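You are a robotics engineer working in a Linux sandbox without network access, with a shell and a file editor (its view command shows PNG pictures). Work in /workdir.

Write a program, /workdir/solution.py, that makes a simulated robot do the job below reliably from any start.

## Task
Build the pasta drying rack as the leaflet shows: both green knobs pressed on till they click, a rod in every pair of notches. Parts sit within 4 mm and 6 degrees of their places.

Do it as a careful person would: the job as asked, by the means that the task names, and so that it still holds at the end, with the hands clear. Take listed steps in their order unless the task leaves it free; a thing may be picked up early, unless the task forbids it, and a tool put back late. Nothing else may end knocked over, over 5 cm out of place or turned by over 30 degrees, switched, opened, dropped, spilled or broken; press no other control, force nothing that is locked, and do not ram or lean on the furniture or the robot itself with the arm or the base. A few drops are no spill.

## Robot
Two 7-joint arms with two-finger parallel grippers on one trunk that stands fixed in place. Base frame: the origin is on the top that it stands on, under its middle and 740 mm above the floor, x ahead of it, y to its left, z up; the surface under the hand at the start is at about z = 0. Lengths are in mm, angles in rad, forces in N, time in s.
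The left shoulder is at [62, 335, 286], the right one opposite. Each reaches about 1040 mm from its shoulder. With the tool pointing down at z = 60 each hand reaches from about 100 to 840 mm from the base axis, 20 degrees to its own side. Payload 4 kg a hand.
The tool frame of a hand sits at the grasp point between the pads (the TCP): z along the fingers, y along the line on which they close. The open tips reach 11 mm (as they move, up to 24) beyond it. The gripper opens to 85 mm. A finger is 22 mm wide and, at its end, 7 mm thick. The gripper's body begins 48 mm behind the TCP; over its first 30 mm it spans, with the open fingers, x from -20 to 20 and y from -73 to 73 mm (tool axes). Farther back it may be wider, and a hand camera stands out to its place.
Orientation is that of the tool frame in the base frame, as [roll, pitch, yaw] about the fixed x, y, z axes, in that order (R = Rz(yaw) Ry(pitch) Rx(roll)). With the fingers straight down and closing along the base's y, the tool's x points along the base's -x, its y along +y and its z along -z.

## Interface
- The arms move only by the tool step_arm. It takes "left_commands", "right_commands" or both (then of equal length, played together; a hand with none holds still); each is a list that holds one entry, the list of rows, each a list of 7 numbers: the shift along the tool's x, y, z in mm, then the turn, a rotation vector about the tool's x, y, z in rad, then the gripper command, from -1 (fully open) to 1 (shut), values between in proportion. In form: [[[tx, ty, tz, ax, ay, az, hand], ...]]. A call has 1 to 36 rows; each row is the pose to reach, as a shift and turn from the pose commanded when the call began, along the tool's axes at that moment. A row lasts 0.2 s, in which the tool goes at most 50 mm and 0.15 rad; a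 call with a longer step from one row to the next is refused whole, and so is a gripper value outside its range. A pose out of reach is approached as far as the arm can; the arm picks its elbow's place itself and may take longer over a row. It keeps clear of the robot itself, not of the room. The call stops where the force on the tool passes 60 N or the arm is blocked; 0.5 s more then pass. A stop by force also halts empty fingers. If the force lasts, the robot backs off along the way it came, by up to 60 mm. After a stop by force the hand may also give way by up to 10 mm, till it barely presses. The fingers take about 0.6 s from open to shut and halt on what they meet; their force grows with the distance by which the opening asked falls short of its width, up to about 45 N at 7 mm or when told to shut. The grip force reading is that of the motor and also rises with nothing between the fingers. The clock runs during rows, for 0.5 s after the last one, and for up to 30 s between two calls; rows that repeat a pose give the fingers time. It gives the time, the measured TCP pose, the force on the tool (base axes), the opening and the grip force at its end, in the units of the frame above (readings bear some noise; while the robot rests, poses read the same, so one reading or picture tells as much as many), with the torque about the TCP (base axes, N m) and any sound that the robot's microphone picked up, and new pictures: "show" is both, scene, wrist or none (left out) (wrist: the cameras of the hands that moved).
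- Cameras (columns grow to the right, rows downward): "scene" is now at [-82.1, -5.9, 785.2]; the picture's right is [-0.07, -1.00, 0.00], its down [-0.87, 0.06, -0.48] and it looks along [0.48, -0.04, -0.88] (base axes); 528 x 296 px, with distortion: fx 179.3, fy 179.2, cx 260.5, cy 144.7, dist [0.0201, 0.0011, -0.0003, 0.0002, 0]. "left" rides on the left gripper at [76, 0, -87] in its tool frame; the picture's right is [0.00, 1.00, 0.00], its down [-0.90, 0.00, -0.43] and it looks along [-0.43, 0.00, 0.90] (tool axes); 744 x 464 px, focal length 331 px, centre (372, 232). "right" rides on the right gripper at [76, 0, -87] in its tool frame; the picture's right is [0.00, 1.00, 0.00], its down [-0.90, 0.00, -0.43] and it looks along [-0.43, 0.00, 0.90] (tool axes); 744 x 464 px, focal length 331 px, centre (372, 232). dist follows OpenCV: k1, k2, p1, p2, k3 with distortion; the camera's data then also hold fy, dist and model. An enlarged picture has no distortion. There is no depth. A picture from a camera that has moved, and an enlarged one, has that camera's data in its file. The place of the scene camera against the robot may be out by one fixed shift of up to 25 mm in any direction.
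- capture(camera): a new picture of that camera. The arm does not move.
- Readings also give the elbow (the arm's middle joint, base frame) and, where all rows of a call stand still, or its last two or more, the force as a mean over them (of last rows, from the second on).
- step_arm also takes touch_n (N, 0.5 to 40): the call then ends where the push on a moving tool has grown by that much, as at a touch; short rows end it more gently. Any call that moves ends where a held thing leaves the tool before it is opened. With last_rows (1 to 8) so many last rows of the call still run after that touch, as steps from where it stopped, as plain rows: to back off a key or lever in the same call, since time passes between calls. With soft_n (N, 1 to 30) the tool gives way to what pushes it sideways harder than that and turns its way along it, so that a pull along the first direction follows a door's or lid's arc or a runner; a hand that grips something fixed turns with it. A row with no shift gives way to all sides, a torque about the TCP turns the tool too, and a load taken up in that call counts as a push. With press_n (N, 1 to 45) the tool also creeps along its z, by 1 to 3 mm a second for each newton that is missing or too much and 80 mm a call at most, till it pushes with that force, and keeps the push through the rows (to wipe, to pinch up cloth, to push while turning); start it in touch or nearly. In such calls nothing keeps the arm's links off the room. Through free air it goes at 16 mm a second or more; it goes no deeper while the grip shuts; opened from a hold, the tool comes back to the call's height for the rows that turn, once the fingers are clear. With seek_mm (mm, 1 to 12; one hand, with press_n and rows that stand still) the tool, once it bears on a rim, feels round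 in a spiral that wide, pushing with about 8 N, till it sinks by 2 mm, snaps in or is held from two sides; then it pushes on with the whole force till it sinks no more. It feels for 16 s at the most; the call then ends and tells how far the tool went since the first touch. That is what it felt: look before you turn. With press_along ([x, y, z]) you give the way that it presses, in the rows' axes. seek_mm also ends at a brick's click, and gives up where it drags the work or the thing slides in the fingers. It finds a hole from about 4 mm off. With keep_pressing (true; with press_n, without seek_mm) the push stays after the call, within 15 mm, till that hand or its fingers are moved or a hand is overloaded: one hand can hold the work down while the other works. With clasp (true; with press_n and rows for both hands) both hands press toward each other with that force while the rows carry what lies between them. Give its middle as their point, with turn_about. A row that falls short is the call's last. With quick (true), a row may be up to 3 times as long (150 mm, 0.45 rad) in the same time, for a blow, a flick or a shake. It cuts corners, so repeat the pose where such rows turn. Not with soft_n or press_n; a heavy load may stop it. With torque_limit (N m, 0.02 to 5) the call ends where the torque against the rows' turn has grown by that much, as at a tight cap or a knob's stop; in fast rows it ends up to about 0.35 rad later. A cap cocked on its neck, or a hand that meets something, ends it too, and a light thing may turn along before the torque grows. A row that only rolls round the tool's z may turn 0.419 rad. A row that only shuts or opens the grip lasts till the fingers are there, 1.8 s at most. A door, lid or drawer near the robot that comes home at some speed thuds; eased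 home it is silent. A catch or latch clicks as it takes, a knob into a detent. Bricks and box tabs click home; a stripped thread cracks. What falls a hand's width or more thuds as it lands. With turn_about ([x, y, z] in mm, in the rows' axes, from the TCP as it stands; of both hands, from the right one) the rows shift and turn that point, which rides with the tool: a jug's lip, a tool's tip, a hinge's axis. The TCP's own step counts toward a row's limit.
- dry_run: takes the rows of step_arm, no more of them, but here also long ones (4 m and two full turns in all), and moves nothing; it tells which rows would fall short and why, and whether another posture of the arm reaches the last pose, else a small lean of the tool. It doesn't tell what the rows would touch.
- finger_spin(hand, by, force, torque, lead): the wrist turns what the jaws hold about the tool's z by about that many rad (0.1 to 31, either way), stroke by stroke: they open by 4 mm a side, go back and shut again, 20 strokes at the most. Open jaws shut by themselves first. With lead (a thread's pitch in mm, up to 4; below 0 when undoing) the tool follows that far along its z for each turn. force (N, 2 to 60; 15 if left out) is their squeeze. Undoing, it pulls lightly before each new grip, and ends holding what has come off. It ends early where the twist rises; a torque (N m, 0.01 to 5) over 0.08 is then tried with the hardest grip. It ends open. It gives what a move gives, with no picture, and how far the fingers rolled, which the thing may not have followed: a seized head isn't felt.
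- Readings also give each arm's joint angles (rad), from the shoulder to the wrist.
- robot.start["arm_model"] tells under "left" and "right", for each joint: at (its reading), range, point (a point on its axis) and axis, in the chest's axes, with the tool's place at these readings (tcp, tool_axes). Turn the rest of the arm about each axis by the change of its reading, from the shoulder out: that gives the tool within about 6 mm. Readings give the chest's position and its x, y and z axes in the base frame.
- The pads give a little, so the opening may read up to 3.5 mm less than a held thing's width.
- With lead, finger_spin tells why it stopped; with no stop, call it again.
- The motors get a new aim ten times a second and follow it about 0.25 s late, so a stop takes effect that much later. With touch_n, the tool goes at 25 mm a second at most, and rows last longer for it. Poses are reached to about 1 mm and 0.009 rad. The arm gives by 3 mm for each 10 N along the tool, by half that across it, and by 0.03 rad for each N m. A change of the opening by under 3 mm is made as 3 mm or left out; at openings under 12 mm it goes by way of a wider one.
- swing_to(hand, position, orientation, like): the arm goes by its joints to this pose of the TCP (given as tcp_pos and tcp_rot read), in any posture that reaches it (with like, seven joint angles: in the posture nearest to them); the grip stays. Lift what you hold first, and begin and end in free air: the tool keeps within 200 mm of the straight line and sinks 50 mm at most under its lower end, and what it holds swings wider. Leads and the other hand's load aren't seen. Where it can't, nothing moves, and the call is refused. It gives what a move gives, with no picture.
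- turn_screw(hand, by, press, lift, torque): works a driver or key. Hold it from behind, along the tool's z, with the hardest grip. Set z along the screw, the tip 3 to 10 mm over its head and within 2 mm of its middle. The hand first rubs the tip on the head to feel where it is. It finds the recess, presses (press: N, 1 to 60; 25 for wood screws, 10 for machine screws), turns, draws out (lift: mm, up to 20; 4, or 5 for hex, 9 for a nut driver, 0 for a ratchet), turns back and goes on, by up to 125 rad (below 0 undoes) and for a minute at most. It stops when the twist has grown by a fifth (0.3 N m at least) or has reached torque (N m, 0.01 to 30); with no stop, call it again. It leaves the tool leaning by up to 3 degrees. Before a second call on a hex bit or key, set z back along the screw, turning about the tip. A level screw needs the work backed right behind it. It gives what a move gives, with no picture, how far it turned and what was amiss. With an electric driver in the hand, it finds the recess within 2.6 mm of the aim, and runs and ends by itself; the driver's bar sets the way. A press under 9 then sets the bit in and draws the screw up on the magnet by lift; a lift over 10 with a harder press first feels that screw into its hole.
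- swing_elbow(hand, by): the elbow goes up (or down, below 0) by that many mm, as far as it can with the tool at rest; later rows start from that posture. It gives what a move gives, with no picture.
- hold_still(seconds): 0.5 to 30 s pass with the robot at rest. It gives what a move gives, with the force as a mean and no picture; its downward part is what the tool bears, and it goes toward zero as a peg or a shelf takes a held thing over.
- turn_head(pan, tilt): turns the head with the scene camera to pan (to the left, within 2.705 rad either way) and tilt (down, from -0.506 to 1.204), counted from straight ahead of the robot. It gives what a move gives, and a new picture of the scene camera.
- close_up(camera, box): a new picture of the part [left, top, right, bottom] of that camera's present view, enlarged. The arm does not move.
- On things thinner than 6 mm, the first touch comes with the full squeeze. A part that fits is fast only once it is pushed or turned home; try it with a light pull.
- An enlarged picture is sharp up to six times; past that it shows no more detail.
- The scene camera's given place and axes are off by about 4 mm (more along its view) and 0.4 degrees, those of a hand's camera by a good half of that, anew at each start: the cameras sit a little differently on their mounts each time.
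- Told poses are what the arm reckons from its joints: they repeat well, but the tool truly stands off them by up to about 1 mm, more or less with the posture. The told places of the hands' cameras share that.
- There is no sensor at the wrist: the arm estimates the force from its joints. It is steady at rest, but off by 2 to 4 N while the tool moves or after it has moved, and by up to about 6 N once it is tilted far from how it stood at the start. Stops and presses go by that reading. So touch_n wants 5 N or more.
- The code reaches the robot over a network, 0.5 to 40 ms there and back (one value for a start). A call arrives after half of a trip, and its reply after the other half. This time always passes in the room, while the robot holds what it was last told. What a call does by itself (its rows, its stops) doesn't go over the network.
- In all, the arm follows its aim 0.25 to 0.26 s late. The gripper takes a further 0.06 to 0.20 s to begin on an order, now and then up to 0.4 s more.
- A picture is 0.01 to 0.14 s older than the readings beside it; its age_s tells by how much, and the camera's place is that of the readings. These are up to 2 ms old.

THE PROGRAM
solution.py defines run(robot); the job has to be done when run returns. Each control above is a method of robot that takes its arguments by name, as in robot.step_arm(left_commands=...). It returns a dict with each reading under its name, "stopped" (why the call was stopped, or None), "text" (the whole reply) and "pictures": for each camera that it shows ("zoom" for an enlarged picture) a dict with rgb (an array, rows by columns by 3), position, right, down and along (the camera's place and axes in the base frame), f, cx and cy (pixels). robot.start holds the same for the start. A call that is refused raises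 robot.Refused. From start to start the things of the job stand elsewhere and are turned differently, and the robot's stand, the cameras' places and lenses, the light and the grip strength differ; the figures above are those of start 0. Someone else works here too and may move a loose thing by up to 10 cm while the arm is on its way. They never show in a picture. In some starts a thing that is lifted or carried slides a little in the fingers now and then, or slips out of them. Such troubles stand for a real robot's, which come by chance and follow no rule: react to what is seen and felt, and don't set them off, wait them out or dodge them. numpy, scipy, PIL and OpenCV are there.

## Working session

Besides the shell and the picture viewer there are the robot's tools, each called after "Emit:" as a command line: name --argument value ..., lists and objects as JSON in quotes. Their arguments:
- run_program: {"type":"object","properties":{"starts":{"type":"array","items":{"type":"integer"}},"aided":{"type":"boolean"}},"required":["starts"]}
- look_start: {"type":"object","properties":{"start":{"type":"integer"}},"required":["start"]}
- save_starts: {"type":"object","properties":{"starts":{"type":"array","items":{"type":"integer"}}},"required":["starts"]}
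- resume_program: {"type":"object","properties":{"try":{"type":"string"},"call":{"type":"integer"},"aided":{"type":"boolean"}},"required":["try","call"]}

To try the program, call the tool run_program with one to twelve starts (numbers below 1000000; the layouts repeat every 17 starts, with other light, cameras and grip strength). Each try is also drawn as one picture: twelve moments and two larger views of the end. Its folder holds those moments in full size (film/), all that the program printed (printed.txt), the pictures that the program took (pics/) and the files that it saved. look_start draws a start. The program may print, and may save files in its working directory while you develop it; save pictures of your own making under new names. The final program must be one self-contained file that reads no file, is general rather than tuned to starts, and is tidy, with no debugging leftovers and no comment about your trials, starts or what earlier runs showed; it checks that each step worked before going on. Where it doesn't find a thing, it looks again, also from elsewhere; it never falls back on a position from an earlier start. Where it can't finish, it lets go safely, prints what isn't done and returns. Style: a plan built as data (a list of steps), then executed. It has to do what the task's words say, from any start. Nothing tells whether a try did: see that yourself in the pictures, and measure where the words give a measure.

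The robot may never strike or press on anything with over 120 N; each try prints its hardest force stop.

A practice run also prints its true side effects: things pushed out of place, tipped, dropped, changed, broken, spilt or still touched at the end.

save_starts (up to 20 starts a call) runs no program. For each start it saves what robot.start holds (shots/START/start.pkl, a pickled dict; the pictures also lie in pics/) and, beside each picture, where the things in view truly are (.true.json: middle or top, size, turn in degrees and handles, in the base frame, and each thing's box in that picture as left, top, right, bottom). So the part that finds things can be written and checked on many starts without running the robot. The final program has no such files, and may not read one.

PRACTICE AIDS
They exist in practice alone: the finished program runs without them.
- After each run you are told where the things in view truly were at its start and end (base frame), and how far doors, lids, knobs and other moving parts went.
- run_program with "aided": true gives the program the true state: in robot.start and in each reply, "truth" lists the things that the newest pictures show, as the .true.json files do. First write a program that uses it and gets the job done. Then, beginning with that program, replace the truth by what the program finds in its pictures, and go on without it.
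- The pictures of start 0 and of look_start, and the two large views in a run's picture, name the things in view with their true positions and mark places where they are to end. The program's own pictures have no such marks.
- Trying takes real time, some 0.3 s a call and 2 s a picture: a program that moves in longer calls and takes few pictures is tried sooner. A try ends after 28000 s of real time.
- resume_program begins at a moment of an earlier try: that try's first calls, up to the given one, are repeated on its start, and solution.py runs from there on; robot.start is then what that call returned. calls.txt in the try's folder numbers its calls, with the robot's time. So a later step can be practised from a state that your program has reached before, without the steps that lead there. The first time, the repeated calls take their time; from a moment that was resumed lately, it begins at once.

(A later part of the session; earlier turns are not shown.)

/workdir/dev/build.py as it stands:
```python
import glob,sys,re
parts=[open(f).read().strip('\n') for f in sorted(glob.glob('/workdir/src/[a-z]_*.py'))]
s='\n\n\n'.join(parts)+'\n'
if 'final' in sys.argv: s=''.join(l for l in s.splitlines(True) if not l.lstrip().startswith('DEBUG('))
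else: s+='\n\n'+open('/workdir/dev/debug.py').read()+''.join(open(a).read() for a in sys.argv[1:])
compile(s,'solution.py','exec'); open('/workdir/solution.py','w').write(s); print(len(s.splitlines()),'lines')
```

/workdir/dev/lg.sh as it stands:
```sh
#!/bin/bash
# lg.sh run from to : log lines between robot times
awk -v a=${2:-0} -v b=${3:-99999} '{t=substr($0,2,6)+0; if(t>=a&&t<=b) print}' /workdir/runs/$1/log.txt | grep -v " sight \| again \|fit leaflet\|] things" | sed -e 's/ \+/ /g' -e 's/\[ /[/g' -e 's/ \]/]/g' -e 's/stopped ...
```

```bash
cd /workdir && bash dev/lg.sh 029_start103 0 3000 200 | grep -v "fit inspect" | head -40; ls runs/027_start107/state_* | xargs -n1 basename | tr '\n' ' '
```

```text
[231.0] STEP post 1 cpu 78
[231.0] choice left cost 0.1 thing [468. 226. 132.] grasp (0, 190) lean 0.0 tool [468. 226.3 212.6] rpy[180. -0. -89.5] setdown False q [0.28 0.16 0. 1.65 -0. 1.33 1.28]
[265.5] fit examine post [468. 224.3 8.7] rpy[-0.1 -0.2 0.2] sup 0.98 fill 0.83 found 676 miss 108 len 449 #3 moved [0.2 -1.9 1.] rpy[-0.1 -0.3 -0.3]
[272.7] fit held post (13) [467.6 223.1 7.6] rpy[-0. 0.8 90.3] sup 0.92 fill 0.92 found 298 miss 28 len 226 #4 moved [-1.4 0.4 -1.4] rpy[-0.1 0.6 0.] grip [2.8 0.4 205.9] rpy[179.9 -0.6 180.]
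[281.6] fit held post (1) [263.2 -218.1 100.1] rpy[0. -0.6 39.3] sup 0.98 fill 0.91 found 483 miss 19 len 402 #5 moved [1.7 0.1 1.5] rpy[0. -0.8 -0.1] grip [1.1 0.5 204.4] rpy[180. 0.3 -179.9]
[283.9] fit held post (1) [262.8 -249.3 67.6] rpy[0.1 0.5 39.3] sup 0.98 fill 0.90 found 507 miss 30 len 438 #6 moved [-0.1 -0.1 -0.] rpy[-0. 0. -0.1] grip [1.2 0.5 204.4] rpy[180. 0.2 -179.8]
[283.9] fit mate base [344.8 -184.7 1.] rpy[-0.1 -0. 39.2] sup 0.96 fill 0.74 found 2544 miss 133 len 2243 #7 moved [-1.3 -0.4 1.] rpy[-0. 0. -0.]
[289.3] insert post 1 short -0.3 rel [-0.1 -0.5 -0.3] rpy[-0. 0.2 0.] F [1.7 -0.5 2.]
[293.7] STEP post 2 cpu 82
[293.7] choice left cost 11.4 thing [516. -141. 12.] grasp (46.75000000000001, np.float64(10.0)) lean 0 tool [515. -69.6 38.2] rpy[-179.9 0.2 -89.2] setdown True q [0.67 0.94 0. 0.89 0. 1.31 0.89]
[293.7] route left [[267.0, -250.0, 310.0], [391.0, -171.0, 298.0], [565.0, -69.0, 143.0]]
[303.5] fit examine post [513.7 -17.5 13.4] rpy[18.4 89.9 -70.8] sup 1.00 fill 0.87 found 897 miss 3 len 744 #9 moved [-0.9 -0.6 1.2] rpy[-0. -0.4 -0.]
[311.0] fit held post (1) [512.5 -17.9 13.5] rpy[-12.9 89.5 -101.9] sup 1.00 fill 0.95 found 235 miss 0 len 235 #10 moved [0.4 -0.8 1.4] rpy[-0.1 -0.2 0.] grip [-51.8 0.8 25.] rpy[-179.9 -89.8 -0.3]
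[312.7] route left [[515.0, -71.0, 102.0], [391.0, -59.0, 241.0], [67.0, -170.0, 97.0]]
[318.9] fit held post (1) [22.8 -198.2 72.8] rpy[130.7 89.4 161.] sup 0.99 fill 1.00 found 332 miss 3 len 335 #11 moved [0.3 0. -0.4] rpy[0.1 0.3 0.1] grip [-52.2 0.7 25.3] rpy[-65.7 -89.9 -114.4]
[318.9] setdown [22.4 -196.4 12.] rpy[-30. 90. 0.]
[322.1] reply left [67.6 -172.2 38.2] rpy[179.9 0. 30.3] w 24.2 F [1.5 0.9 -0.2] ["touch
[325.0] STEP post 2 cpu 86
[325.0] choice right cost 4.2 thing [130. -134. 12.] grasp (-3, 180) lean -0.61 tool [190.3 -99.4 24.7] rpy[180. -55. -150.] setdown False q [0.6 1.15 -0.5 1.25 0.04 1.69 2.62]
[334.1] route right [[131.0, -669.0, 400.0], [215.0, -72.0, 178.0], [240.0, -13.0, 85.0]]
[347.6] fit examine post [22.1 -197.5 11.7] rpy[86.2 90. 116.6] sup 0.99 fill 0.92 found 1193 miss 45 len 892 #12 moved [0.3 -0.8 -0.8] rpy[-0.3 -0. 0.]
[354.7] fit held post (1) [22.5 -196.7 11.8] rpy[29.8 89.7 60.3] sup 0.97 fill 0.88 found 361 miss 7 len 324 #13 moved [0.4 -1.3 0.1] rpy[-0.4 -0.4 0.1] grip [100.5 -1.3 167.] rpy[179.7 -34.5 179.9]
[356.3] route right [[190.0, -99.0, 86.0], [341.0, -64.0, 331.0], [447.0, -105.0, 293.0]]
[362.1] fit held post (1) [459. -117.7 97.3] rpy[0.2 -1.5 -51.3] sup 0.99 fill 0.99 found 486 miss 6 len 447 #14 moved [7.6 0.8 0.3] rpy[0.3 -2.2 -0.2] grip [94. -0.5 171.1] rpy[179.9 -32.3 -179.9]
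[364.3] fit held post (1) [425.2 -116.5 68.4] rpy[-0.2 0.7 -51.1] sup 0.98 fill 0.98 found 563 miss 25 len 545 #15 moved [-0.6 0. 1.1] rpy[0. 0.3 -0.1] grip [94. -0.5 169.8] rpy[179.8 -32.7 -179.8]
[364.3] fit mate base [344.8 -182.9 -0.] rpy[0. -0.1 39.2] sup 0.98 fill 0.90 found 1576 miss 41 len 1356 #16 moved [1.2 1.4 -1.] rpy[0.1 -0.1 0.1]
[370.8] reply right [418.9 -107.5 217.3] rpy[179.9 32.6 129.1] w 24.2 F [-0.1 -0.9 -0.5] ["touch
[370.8] insert post 2 short 1.4 rel [0.8 0.1 1.4] rpy[0.1 0.1 -0.3] F [-0.1 -0.9 -0.5]
[375.5] STEP arm 1 cpu 88
[375.5] END cpu 88.345449572
state_0136.pkl state_0185.pkl state_0217.pkl state_0264.pkl state_0287.pkl state_0371.pkl state_0433.pkl state_0481.pkl state_0520.pkl state_0544.pkl state_0621.pkl state_0670.pkl state_0750.pkl state_0819.pkl state_0847.pkl state_0923.pkl state_0984.pkl state_1026.pkl state_1071.pkl state_1115.pkl state_1153.pkl state_1180.pkl state_1262.pkl state_1335.pkl state_1363.pkl state_1445.pkl state_1503.pkl state_1537.pkl state_1583.pkl state_1602.pkl state_1680.pkl state_1719.pkl state_1793.pkl state_1831.pkl state_1909.pkl state_1945.pkl state_2022.pkl state_2060.pkl state_2140.pkl state_2179.pkl 
```

```bash
cd /workdir && python3 dev/resume.py 027_start107 1583 6
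```

```text
2423 lines
call ['983', '1583.5', 's', 'capture'] state time 1583.5
```

Emit:
resume_program --try "027_start107" --call 983

```text
start 107: the program ran to its end; ended at 2144 s after 313 calls; force stops 0; side effects: none; picture: runs/030_start107/film.png
truly, at the start (base frame, mm): marble rack base middle [313.0, 39.0, 26.0], turned -146.0 degrees; rack post middle [463.0, 423.0, 133.0], turned -92.0 degrees; notched arm middle [240.0, 333.0, 21.0], turned -2.0 degrees; rack post middle [461.0, 348.0, 133.0], turned -92.0 degrees; notched arm middle [305.0, 332.0, 21.0], turned -2.0 degrees; tie bar middle [400.0, 348.0, 14.0], turned 98.0 degrees; drying rod middle [184.0, -343.0, 26.0], turned -163.0 degrees; drying rod middle [223.0, -331.0, 26.0], turned -163.0 degrees; drying rod middle [261.0, -319.0, 26.0], turned -163.0 degrees; drying rod middle [299.0, -308.0, 26.0], turned -163.0 degrees; drying rod middle [337.0, -296.0, 26.0], turned -163.0 degrees; drying rod middle [376.0, -284.0, 26.0], turned -163.0 degrees; green knob middle [485.0, 223.0, 21.0], turned 39.0 degrees; green knob middle [492.0, 114.0, 13.0], turned 168.0 degrees; fresh pasta sheet middle [605.0, -340.0, 28.0], its own corners [[539.0, -244.0, 26.0], [539.0, -435.0, 27.0], [669.0, -431.0, 27.0], [669.0, -247.0, 27.0]], 100% lying open; pasta board middle [605.0, -340.0, 14.0], turned -90.0 degrees
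truly, at the end (base frame, mm): marble rack base middle [313.0, 39.0, 26.0], turned -146.0 degrees; rack post middle [400.0, 97.0, 147.0], turned -146.0 degrees; notched arm middle [226.0, -20.0, 235.0], turned 34.0 degrees; rack post middle [226.0, -20.0, 147.0], turned -146.0 degrees; notched arm middle [400.0, 97.0, 235.0], turned -146.0 degrees; tie bar middle [313.0, 39.0, 254.0], turned 34.0 degrees; drying rod middle [375.0, -53.0, 244.0], turned -56.0 degrees; drying rod middle [272.0, 101.0, 244.0], turned -56.0 degrees; drying rod middle [292.0, 72.0, 244.0], turned 124.0 degrees; drying rod middle [355.0, -24.0, 244.0], turned -56.0 degrees; drying rod middle [336.0, 6.0, 244.0], turned -56.0 degrees; drying rod middle [252.0, 130.0, 244.0], turned -56.0 degrees; green knob middle [400.0, 97.0, 274.0], turned -16.0 degrees; green knob middle [226.0, -20.0, 274.0], turned 156.0 degrees
Setback: the rod wasn't caught.
Setback: the rod wasn't caught.
The rack is built.
```

```bash
cd /workdir && ls && ls runs | tail -20 && wc -l src/*.py && cat dev/lg.sh
```

```text
dev
pics
runs
shots
solution.py
src
src_bak_021
src_bak_023
src_bak_026
src_bak_027
start0
026_start93
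026_start94
026_start95
026_start96
026_start97
026_start98
026_start99
027_start102
027_start103
027_start104
027_start105
027_start106
027_start107
027_start108
027_start109
027_start110
027_start98
028_start103
029_start103
030_start107
    95 src/a_geometry.py
   235 src/b_shapes.py
    94 src/c_kinematics.py
   330 src/d_vision.py
   242 src/e_search.py
   154 src/f_hand.py
   290 src/g_motion.py
   185 src/h_plan.py
   174 src/i_workshop.py
   485 src/j_builder.py
    39 src/z_run.py
  2323 total
#!/bin/bash
# lg.sh run from to : log lines between robot times
awk -v a=${2:-0} -v b=${3:-99999} '{t=substr($0,2,6)+0; if(t>=a&&t<=b) print}' /workdir/runs/$1/log.txt | grep -v " sight \| again \|fit leaflet\|] things" | sed -e 's/ \+/ /g' -e 's/\[ /[/g' -e 's/ \]/]/g' -e 's/stopped in row . (\(left\|right\) hand): the force on the tool changed by as much as was asked.*/touch/' -e 's/spread \[[^]]*\]//' | cut -c1-${4:-230}
```

```bash
cd /workdir && cat runs/030_start107/printed.txt 2>/dev/null | tail -30; wc -l runs/030_start107/log.txt; grep -n -i -E "trouble|slip|caught|drag|lost|fail" runs/030_start107/log.txt | cut -c1-200 | head -40
```

```text
Setback: the rod wasn't caught.
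Setback: the rod wasn't caught.
The rack is built.
112 runs/030_start107/log.txt
22:[1697.7] TROUBLE Trouble("the rod wasn't caught") ['carry_out:2263', 'seize:2094']
45:[1807.3] TROUBLE Trouble("the rod wasn't caught") ['carry_out:2263', 'seize:2094']
```

```bash
cd /workdir && bash dev/lg.sh 030_start107 0 99999 200 | head -120
```

```text
[1662.3] fit inspect post 1 [225.8 -19.6 22.7] rpy[0.1 0.1 36.] sup 0.98 fill 0.78 found 815 miss 39 len 608 #1 moved [-0.4 0.4 0.8] rpy[0.1 0.1 2.1]
[1662.3] fit inspect post 2 [400.8 97.8 21.8] rpy[-0. 0. 34.] sup 0.99 fill 0.82 found 933 miss 95 len 620 #2 moved [0.3 0.4 0.1] rpy[-0. 0. 0.2]
[1662.3] fit inspect arm 1 [225.1 -20. 222.1] rpy[1.2 0.3 124.] sup 0.96 fill 0.83 found 2622 miss 222 len 1301 #3 moved [0.5 1.2 -0.6] rpy[1.2 0.3 0.1]
[1662.3] fit inspect arm 2 [401.1 97.7 222.4] rpy[-0.3 0.1 123.8] sup 0.96 fill 0.82 found 2690 miss 365 len 1304 #4 moved [-0.5 -0.2 0.6] rpy[-0.3 0.1 -0.1]
[1662.3] fit inspect tie bar [313.1 39. 248.4] rpy[0.2 0. 33.8] sup 0.82 fill 0.84 found 1990 miss 519 len 1790 #5 moved [-0.4 0.1 0.2] rpy[0.2 0. -0.2]
[1662.3] fit inspect knob 1 [226.2 -19.2 261.3] rpy[-0.1 1.2 34.4] sup 0.87 fill 0.82 found 303 miss 48 len 351 #6 moved [0.1 0.6 0.1] rpy[-0.1 1.2 0.5]
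[1662.3] fit inspect knob 2 [401.3 97.7 259.9] rpy[-0.1 -0.5 33.4] sup 0.80 fill 0.86 found 249 miss 74 len 322 #7 moved [0.4 -0.6 -0.5] rpy[-0.1 -0.5 -0.5]
[1662.3] fit inspect rod 1 [335.5 5.7 244.4] rpy[0. -0.1 33.8] sup 0.80 fill 0.91 found 1312 miss 390 len 1702 #8 moved [-0.1 -0.1 -0.] rpy[0. -0.1 0.1]
[1662.3] fit inspect rod 2 [292.1 72.5 244.4] rpy[-0. 0. 33.8] sup 0.90 fill 0.84 found 1760 miss 189 len 1949 #9 moved [0.9 -0.5 0.3] rpy[-0. 0. 0.]
[1662.3] fit inspect rod 3 [356.2 -23.1 244.7] rpy[-0. 0.2 33.6] sup 0.79 fill 0.87 found 1398 miss 373 len 1771 #10 moved [1.1 -0.6 0.1] rpy[-0. 0.2 -0.2]
[1662.3] fit inspect rod 4 [271.9 102. 244.6] rpy[0. -0. 33.7] sup 0.97 fill 0.99 found 1908 miss 59 len 1967 #11 moved [0.6 0.2 0.6] rpy[0. -0. -0.]
[1662.3] fit inspect rod 5 [375.8 -52.1 244.9] rpy[0. 0.2 33.7] sup 0.75 fill 0.95 found 1340 miss 414 len 1754 #12 moved [1.3 -0.6 0.2] rpy[0. 0.2 -0.1]
[1662.3] fit inspect rod 6 [263.1 135.2 245.1] rpy[0. 1.1 33.9] sup 0.17 fill 0.02 found 270 miss 1416 len 1686 #13 moved [11.7 -2.2 1.3] rpy[0. 1.1 0.1]
[1662.3] STEP rod 6 cpu 17
[1662.3] choice left cost 7.8 thing [65. -222. 10.] grasp (-70, 0) lean 0 tool [132.4 -204.4 30.9] rpy[180. -0.5 14.8] setdown False q [1.45 0.6 0. 1.61 0.01 0.93 -1.72]
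[1662.3] route left [[400.0, 90.0, 368.0], [226.0, -145.0, 368.0], [119.0, -156.0, 136.0]]
[1687.1] fit examine rod [63.9 -221.5 9.2] rpy[-0. 0.7 14.8] sup 0.82 fill 1.00 found 592 miss 135 len 727 #14 moved [-0.8 1.1 -1.2] rpy[0. 1.3 -0.]
[1697.7] TROUBLE Trouble("the rod wasn't caught") ['carry_out:2263', 'seize:2094']
[1699.8] route left [[131.0, -205.0, 96.0], [267.0, -61.0, 446.0], [300.0, 32.0, 480.0]]
[1771.7] fit inspect post 1 [225.5 -19.5 22.6] rpy[0.2 0.1 36.3] sup 0.93 fill 0.75 found 828 miss 69 len 634 #15 moved [-0.6 0.7 0.5] rpy[0.2 0.1 2.5]
[1771.7] fit inspect post 2 [401. 97.7 21.8] rpy[-0. -0. 33.9] sup 0.99 fill 0.84 found 941 miss 104 len 629 #16 moved [0.4 0.4 -0.1] rpy[-0. -0. 0.1]
[1771.7] fit inspect arm 1 [225.3 -19.8 222.9] rpy[1.3 0.2 123.9] sup 0.96 fill 0.82 found 2573 miss 253 len 1310 #17 moved [0.7 1. 0.3] rpy[1.3 0.2 0.1]
[1771.7] fit inspect arm 2 [401.1 97.7 222.5] rpy[-0.3 0.1 123.8] sup 0.96 fill 0.80 found 2701 miss 342 len 1307 #18 moved [-0.2 -0.2 0.7] rpy[-0.3 0.1 -0.1]
[1771.7] fit inspect tie bar [313. 39.1 248.6] rpy[0.2 0.1 33.8] sup 0.82 fill 0.82 found 1924 miss 569 len 1682 #19 moved [-0.5 0.4 0.4] rpy[0.2 0.1 -0.2]
[1771.7] fit inspect knob 1 [226. -19.1 261.3] rpy[0. 0.8 33.6] sup 0.91 fill 0.83 found 310 miss 28 len 338 #20 moved [-0.1 0.9 0.2] rpy[0. 0.8 -0.2]
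[1771.7] fit inspect knob 2 [401.8 96.9 258.7] rpy[0. -0. 33.8] sup 0.77 fill 0.86 found 236 miss 70 len 307 #21 moved [0.4 -1.3 -1.6] rpy[0. -0. 0.]
[1771.7] fit inspect rod 1 [336.5 5.5 243.8] rpy[0. 0.4 33.5] sup 0.77 fill 0.87 found 1382 miss 314 len 1696 #22 moved [0.5 -0.9 -1.] rpy[0. 0.4 -0.2]
[1771.7] fit inspect rod 2 [292. 72.5 244.8] rpy[0. 0. 33.8] sup 0.89 fill 0.85 found 1737 miss 217 len 1954 #23 moved [0.8 -0.4 0.3] rpy[0. 0. 0.]
[1771.7] fit inspect rod 3 [356. -23.2 244.8] rpy[0. 0.2 33.6] sup 0.75 fill 0.87 found 1334 miss 439 len 1773 #24 moved [0.7 -0.6 -0.] rpy[0. 0.2 -0.2]
[1771.7] fit inspect rod 4 [271.9 101.9 244.9] rpy[0. -0. 33.7] sup 0.97 fill 0.99 found 1899 miss 70 len 1969 #25 moved [0.4 0.2 0.4] rpy[0. -0. -0.]
[1771.7] fit inspect rod 5 [375.9 -51.9 245.1] rpy[0. 0.2 33.7] sup 0.82 fill 0.93 found 1464 miss 316 len 1780 #26 moved [1.3 -0.5 0.1] rpy[0. 0.2 -0.1]
[1771.7] fit inspect rod 6 [274.1 142.8 244.7] rpy[0. 1.1 33.8] sup 0.17 fill 0.02 found 262 miss 1438 len 1700 #27 moved [24.9 -2. 0.4] rpy[0. 1.1 0.]
[1771.7] STEP rod 6 cpu 35
[1771.7] choice left cost 7.7 thing [64. -225. 8.] grasp (-115, np.float64(4.25)) lean 0 tool [174. -190.6 27.3] rpy[-180. 0.7 17.3] setdown True q [1.34 0.79 -0. 1.23 -0.01 1.11 -1.63]
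[1771.7] route left [[399.0, 91.0, 372.0], [321.0, -97.0, 417.0], [190.0, -238.0, 132.0]]
[1796.6] fit examine rod [65.8 -224.8 9.6] rpy[-0. 1.8 16.6] sup 0.88 fill 1.00 found 464 miss 66 len 530 #28 moved [1.7 -0.5 1.5] rpy[-0. 1.1 -0.7]
[1807.3] TROUBLE Trouble("the rod wasn't caught") ['carry_out:2263', 'seize:2094']
[1809.4] route left [[179.0, -194.0, 96.0], [232.0, -171.0, 365.0], [300.0, 31.0, 480.0]]
[1887.2] fit inspect post 1 [226.2 -19.4 22.4] rpy[0. -0.1 35.6] sup 0.95 fill 0.78 found 811 miss 59 len 616 #29 moved [-0. 0.4 0.4] rpy[0. -0.1 1.6]
[1887.2] fit inspect post 2 [400.8 97.7 21.9] rpy[-0.1 -0. 33.9] sup 0.94 fill 0.83 found 900 miss 140 len 619 #30 moved [0.2 0.3 0.1] rpy[-0.1 -0. 0.]
[1887.2] fit inspect arm 1 [225. -20. 222.3] rpy[1.2 0.2 123.9] sup 0.96 fill 0.83 found 2604 miss 228 len 1326 #31 moved [0.4 0.9 -0.1] rpy[1.2 0.2 0.]
[1887.2] fit inspect arm 2 [401. 97.8 222.4] rpy[-0.4 -0.1 123.8] sup 0.95 fill 0.82 found 2737 miss 364 len 1320 #32 moved [-0.4 -0.2 0.4] rpy[-0.4 -0.1 -0.1]
[1887.2] fit inspect tie bar [313.1 38.9 248.4] rpy[0.1 0.1 33.8] sup 0.89 fill 0.84 found 2065 miss 449 len 1693 #33 moved [-0.2 -0.1 0.2] rpy[0.1 0.1 -0.2]
[1887.2] fit inspect knob 1 [226.2 -19.2 261.6] rpy[-0.2 0.8 33.7] sup 0.86 fill 0.81 found 289 miss 50 len 340 #34 moved [0.6 0.4 0.7] rpy[-0.2 0.8 -0.2]
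[1887.2] fit inspect knob 2 [401.9 96.9 258.8] rpy[-0. -0.7 33.8] sup 0.79 fill 0.86 found 247 miss 70 len 317 #35 moved [0.5 -1.6 -1.7] rpy[-0. -0.7 -0.1]
[1887.2] fit inspect rod 1 [339.6 7.5 243.8] rpy[0. 0.3 33.6] sup 0.74 fill 0.84 found 1323 miss 361 len 1684 #36 moved [4.4 -0.9 -0.6] rpy[0. 0.3 -0.2]
[1887.2] fit inspect rod 2 [291.9 72.3 244.5] rpy[-0. -0. 33.8] sup 0.91 fill 0.85 found 1775 miss 173 len 1948 #37 moved [0.8 -0.5 0.2] rpy[-0. -0. 0.]
[1887.2] fit inspect rod 3 [355.9 -23.2 244.9] rpy[-0. 0.1 33.6] sup 0.73 fill 0.87 found 1293 miss 481 len 1774 #38 moved [1. -0.5 0.5] rpy[-0. 0.1 -0.1]
[1887.2] fit inspect rod 4 [271.8 101.8 244.6] rpy[0. -0. 33.7] sup 0.97 fill 0.99 found 1937 miss 61 len 1998 #39 moved [0.5 0.2 0.3] rpy[0. -0. -0.]
[1887.2] fit inspect rod 5 [375.6 -52.1 245.1] rpy[0.1 0.1 33.7] sup 0.82 fill 0.91 found 1468 miss 317 len 1785 #40 moved [1.3 -0.5 0.7] rpy[0.1 0.1 -0.1]
[1887.2] fit inspect rod 6 [274.3 142.3 245.7] rpy[0. 0.8 33.9] sup 0.18 fill 0.02 found 278 miss 1413 len 1690 #41 moved [25.1 -2.5 1.5] rpy[0. 0.8 0.1]
[1887.2] STEP rod 1 cpu 59
[1887.2] choice left cost 7.4 thing [340. 7. 244.] grasp (-50, 0) lean 0.0 tool [381.3 35.1 255.9] rpy[-180. 0.3 33.6] setdown False q [0.7 0.18 0. 1.48 -0. 1.48 -1.29]
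[1914.7] fit examine rod [335.6 5.9 244.7] rpy[0. 0. 33.8] sup 0.99 fill 1.00 found 709 miss 7 len 716 #42 moved [-4.2 0.9 0.9] rpy[-0. -0.3 0.2]
[1927.5] fit held rod (1) [334.9 5.9 244.] rpy[0.2 -0.2 33.9] sup 1.00 fill 1.00 found 178 miss 0 len 178 #43 moved [-1.1 -0. -0.9] rpy[-0. -0.2 0.] grip [-48. -0. 11.2] rpy[180. 0.2 180.]
[1933.2] fit held rod (1) [493.5 112. 308.6] rpy[0.3 0.1 33.8] sup 1.00 fill 1.00 found 369 miss 0 len 369 #44 moved [0.1 -0.1 0.4] rpy[0. 0.1 -0.] grip [-48.1 -0.1 10.8] rpy[-180. 0. -180.]
[1933.2] route left [[453.0, 84.0, 319.0], [372.0, 29.0, 375.0], [295.0, -21.0, 295.0]]
[1938.1] fit held rod (1) [336.7 6.9 282.1] rpy[0.2 0.2 33.8] sup 1.00 fill 1.00 found 373 miss 0 len 373 #45 moved [-0. 0. -0.1] rpy[0. 0. 0.] grip [-48. -0. 10.8] rpy[-180. 0. -180.]
[1938.1] fit mate arm [225.8 -19.6 222.4] rpy[-0.1 -0. 124.] sup 0.98 fill 0.88 found 1078 miss 46 len 531 #46 moved [-0.1 -0.9 0.1] rpy[-1.3 -0.2 0.]
[1938.1] fit mate arm [401. 97.8 222.6] rpy[-0.4 -0.1 123.8] sup 0.94 fill 0.82 found 1293 miss 131 len 688 #47 moved [0. -0. 0.3] rpy[0.1 -0. 0.]
[1942.0] insert rod 1 short 2.7 rel [-0. 0.4 2.7] rpy[-0.2 0.1 0.] F [1.2 -1.3 1.1]
[1946.5] fit inspect rod 1 [336. 6.4 243.4] rpy[0. -0.3 33.9] sup 0.99 fill 1.00 found 448 miss 5 len 453 #48 moved [0.7 0.3 -1.1] rpy[0. -0.3 0.1]
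[1946.5] STEP rod 6 cpu 62
[1946.5] choice left cost 8.8 thing [65. -227. 6.] grasp (0, np.float64(7.902089717418237)) lean -0.4 tool [71.3 -225.5 28.7] rpy[-180. 23. 17.3] setdown True q [1.25 0.64 0. 1.67 -0.52 0.91 -1.21]
[1946.5] route left [[296.0, -21.0, 344.0], [276.0, -130.0, 382.0], [96.0, -166.0, 125.0]]
[1958.2] fit examine rod [66.3 -226.4 6.7] rpy[0. 0.1 17.] sup 0.95 fill 0.99 found 665 miss 32 len 697 #49 moved [1.4 0.6 0.9] rpy[0. 0.1 -0.3]
[1965.4] fit held rod (1) [67.7 -225.8 7.4] rpy[-0. -0. -163.] sup 1.00 fill 0.96 found 220 miss 0 len 220 #50 moved [-1.3 -0. 0.3] rpy[0.1 -0. -0.3] grip [4.5 -0. 23.] rpy[179.9 -22.9 -179.7]
[1967.5] route left [[72.0, -224.0, 115.0], [375.0, -80.0, 475.0], [512.0, 71.0, 438.0], [272.0, 441.0, 183.0], [230.0, 525.0, 89.0]]
[2009.2] fit held rod (1) [223.7 524.9 66.] rpy[0. -0.1 179.9] sup 0.99 fill 0.95 found 220 miss 3 len 222 #51 moved [1.1 -0. -0.7] rpy[-0. -0.2 -0.] grip [3.8 -0. 24.1] rpy[179.9 -22.7 -179.7]
[2009.2] setdown [225. 525. 6.] rpy[0. 0. 180.]
[2012.3] reply left [230.6 524.9 29.6] rpy[-179.9 22.9 0.2] w 11.9 F [0.5 1.1 1.8] ["touch
[2015.0] STEP rod 6 cpu 96
[2015.0] choice left cost 6.1 thing [225. 525. 6.] grasp (-70, 0) lean 0 tool [295. 525. 25.8] rpy[180. 0. -0.] setdown False q [-0.81 0.34 0. 2.11 -0. 0.69 0.81]
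[2020.1] fit examine rod [224.4 525.1 8.1] rpy[-0. -0.4 179.9] sup 0.84 fill 1.00 found 584 miss 116 len 700 #52 moved [0.6 -0.1 2.1] rpy[-0. -0.4 -0.1]
[2027.8] fit held rod (1) [224.5 525.7 6.1] rpy[0.1 0.3 179.8] sup 0.94 fill 1.00 found 144 miss 12 len 156 #53 moved [0.2 -0.3 -2.2] rpy[-0. 0.5 -0.1] grip [-69.9 -0.3 21.7] rpy[180. -0.5 -179.9]
[2029.8] route left [[295.0, 526.0, 113.0], [340.0, 393.0, 288.0], [351.0, 198.0, 331.0]]
[2037.0] fit held rod (1) [409.5 238.1 310.9] rpy[-0.2 0.1 34.2] sup 1.00 fill 1.00 found 303 miss 1 len 305 #54 moved [0. 0.2 -0.2] rpy[0. 0.1 0.1] grip [-69.9 -0.1 21.9] rpy[180. -0.5 -180.]
[2037.0] route left [[350.0, 199.0, 332.0], [277.0, 152.0, 361.0], [194.0, 91.0, 306.0]]
[2040.8] fit held rod (1) [251.7 131.2 285.] rpy[-0.2 0.2 33.8] sup 1.00 fill 1.00 found 311 miss 1 len 313 #55 moved [-0. -0.1 -0.2] rpy[0. 0.2 -0.] grip [-69.9 -0.1 22.1] rpy[180. -0.7 -180.]
[2040.8] fit mate arm [226. -19.3 222.4] rpy[-0.3 -0.1 124.] sup 1.00 fill 0.92 found 775 miss 35 len 423 #56 moved [0.1 -0.3 -0.] rpy[-0.2 -0.1 0.]
[2040.8] fit mate arm [401.1 97.8 222.6] rpy[-0.5 -0.1 123.8] sup 0.98 fill 0.92 found 928 miss 65 len 493 #57 moved [-0. -0.1 -0.1] rpy[-0.2 -0. -0.]
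[2045.5] insert rod 6 short 3.1 rel [-0.5 0.2 3.1] rpy[-0.2 0.1 0.1] F [0.9 -0.6 1.3]
[2049.9] fit inspect rod 6 [252.1 130.8 244.] rpy[0. -0.6 33.8] sup 0.97 fill 1.00 found 393 miss 14 len 407 #58 moved [0.1 0.4 -0.7] rpy[0. -0.6 -0.]
[2125.0] fit inspect post 1 [225.9 -19.5 22.8] rpy[0. -0. 35.7] sup 0.99 fill 0.77 found 802 miss 43 len 601 #59 moved [-0.3 0.4 0.8] rpy[0. -0. 1.8]
[2125.0] fit inspect post 2 [400.8 98. 21.8] rpy[-0.1 -0. 33.9] sup 0.94 fill 0.81 found 947 miss 95 len 634 #60 moved [0.4 0.3 -0.1] rpy[-0.1 -0. 0.]
[2125.0] fit inspect arm 1 [225.5 -19.6 223.4] rpy[1.3 -0.1 123.8] sup 0.95 fill 0.81 found 2465 miss 260 len 1287 #61 moved [0.4 0.2 0.6] rpy[1.3 -0.1 -0.1]
[2125.0] fit inspect arm 2 [401.2 97.9 222.4] rpy[-0.4 0. 123.7] sup 0.90 fill 0.81 found 2327 miss 522 len 1253 #62 moved [-0.8 -0.3 0.6] rpy[-0.4 0. -0.2]
[2125.0] fit inspect tie bar [313.2 39.1 248.4] rpy[0. -0. 33.8] sup 0.87 fill 0.82 found 2041 miss 451 len 1728 #63 moved [-0.1 -0.1 0.1] rpy[0. -0. -0.3]
[2125.0] fit inspect knob 1 [226.2 -19. 261.6] rpy[-0.1 0.2 34.1] sup 0.90 fill 0.84 found 323 miss 34 len 357 #64 moved [0.7 0.5 0.2] rpy[-0.1 0.2 0.2]
[2125.0] fit inspect knob 2 [401.3 97.9 260.] rpy[-0.1 -0.6 34.4] sup 0.79 fill 0.85 found 252 miss 76 len 328 #65 moved [0.4 -0.8 -0.3] rpy[-0.1 -0.6 0.5]
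[2125.0] fit inspect rod 1 [335.9 6.2 244.5] rpy[0. -0.1 34.] sup 0.86 fill 0.92 found 1410 miss 267 len 1677 #66 moved [0.2 0.1 -0.4] rpy[0. -0.1 0.2]
[2125.0] fit inspect rod 2 [292.1 72.6 244.3] rpy[-0. -0.1 33.8] sup 0.92 fill 0.83 found 1792 miss 145 len 1937 #67 moved [0.7 -0.4 -0.6] rpy[-0. -0.1 -0.]
[2125.0] fit inspect rod 3 [355.7 -23.6 244.4] rpy[-0.1 -0.1 33.8] sup 0.88 fill 0.89 found 1529 miss 219 len 1748 #68 moved [0.1 -0.7 -0.4] rpy[-0.1 -0.1 0.]
[2125.0] fit inspect rod 4 [271.9 102. 244.5] rpy[0.1 -0.1 33.7] sup 0.96 fill 0.99 found 1870 miss 76 len 1946 #69 moved [0.3 0.3 -0.4] rpy[0.1 -0.1 -0.1]
[2125.0] fit inspect rod 5 [375.7 -52.4 244.6] rpy[0.1 -0.1 33.8] sup 0.90 fill 0.99 found 1538 miss 167 len 1705 #70 moved [0.7 -0.7 -0.2] rpy[0.1 -0.1 -0.]
[2125.0] fit inspect rod 6 [252.1 130.6 244.5] rpy[0. 0.1 33.8] sup 0.96 fill 0.99 found 1665 miss 52 len 1716 #71 moved [-0.3 0.1 -0.5] rpy[0. 0.1 0.]
[2143.7] END cpu 111.975383752
```

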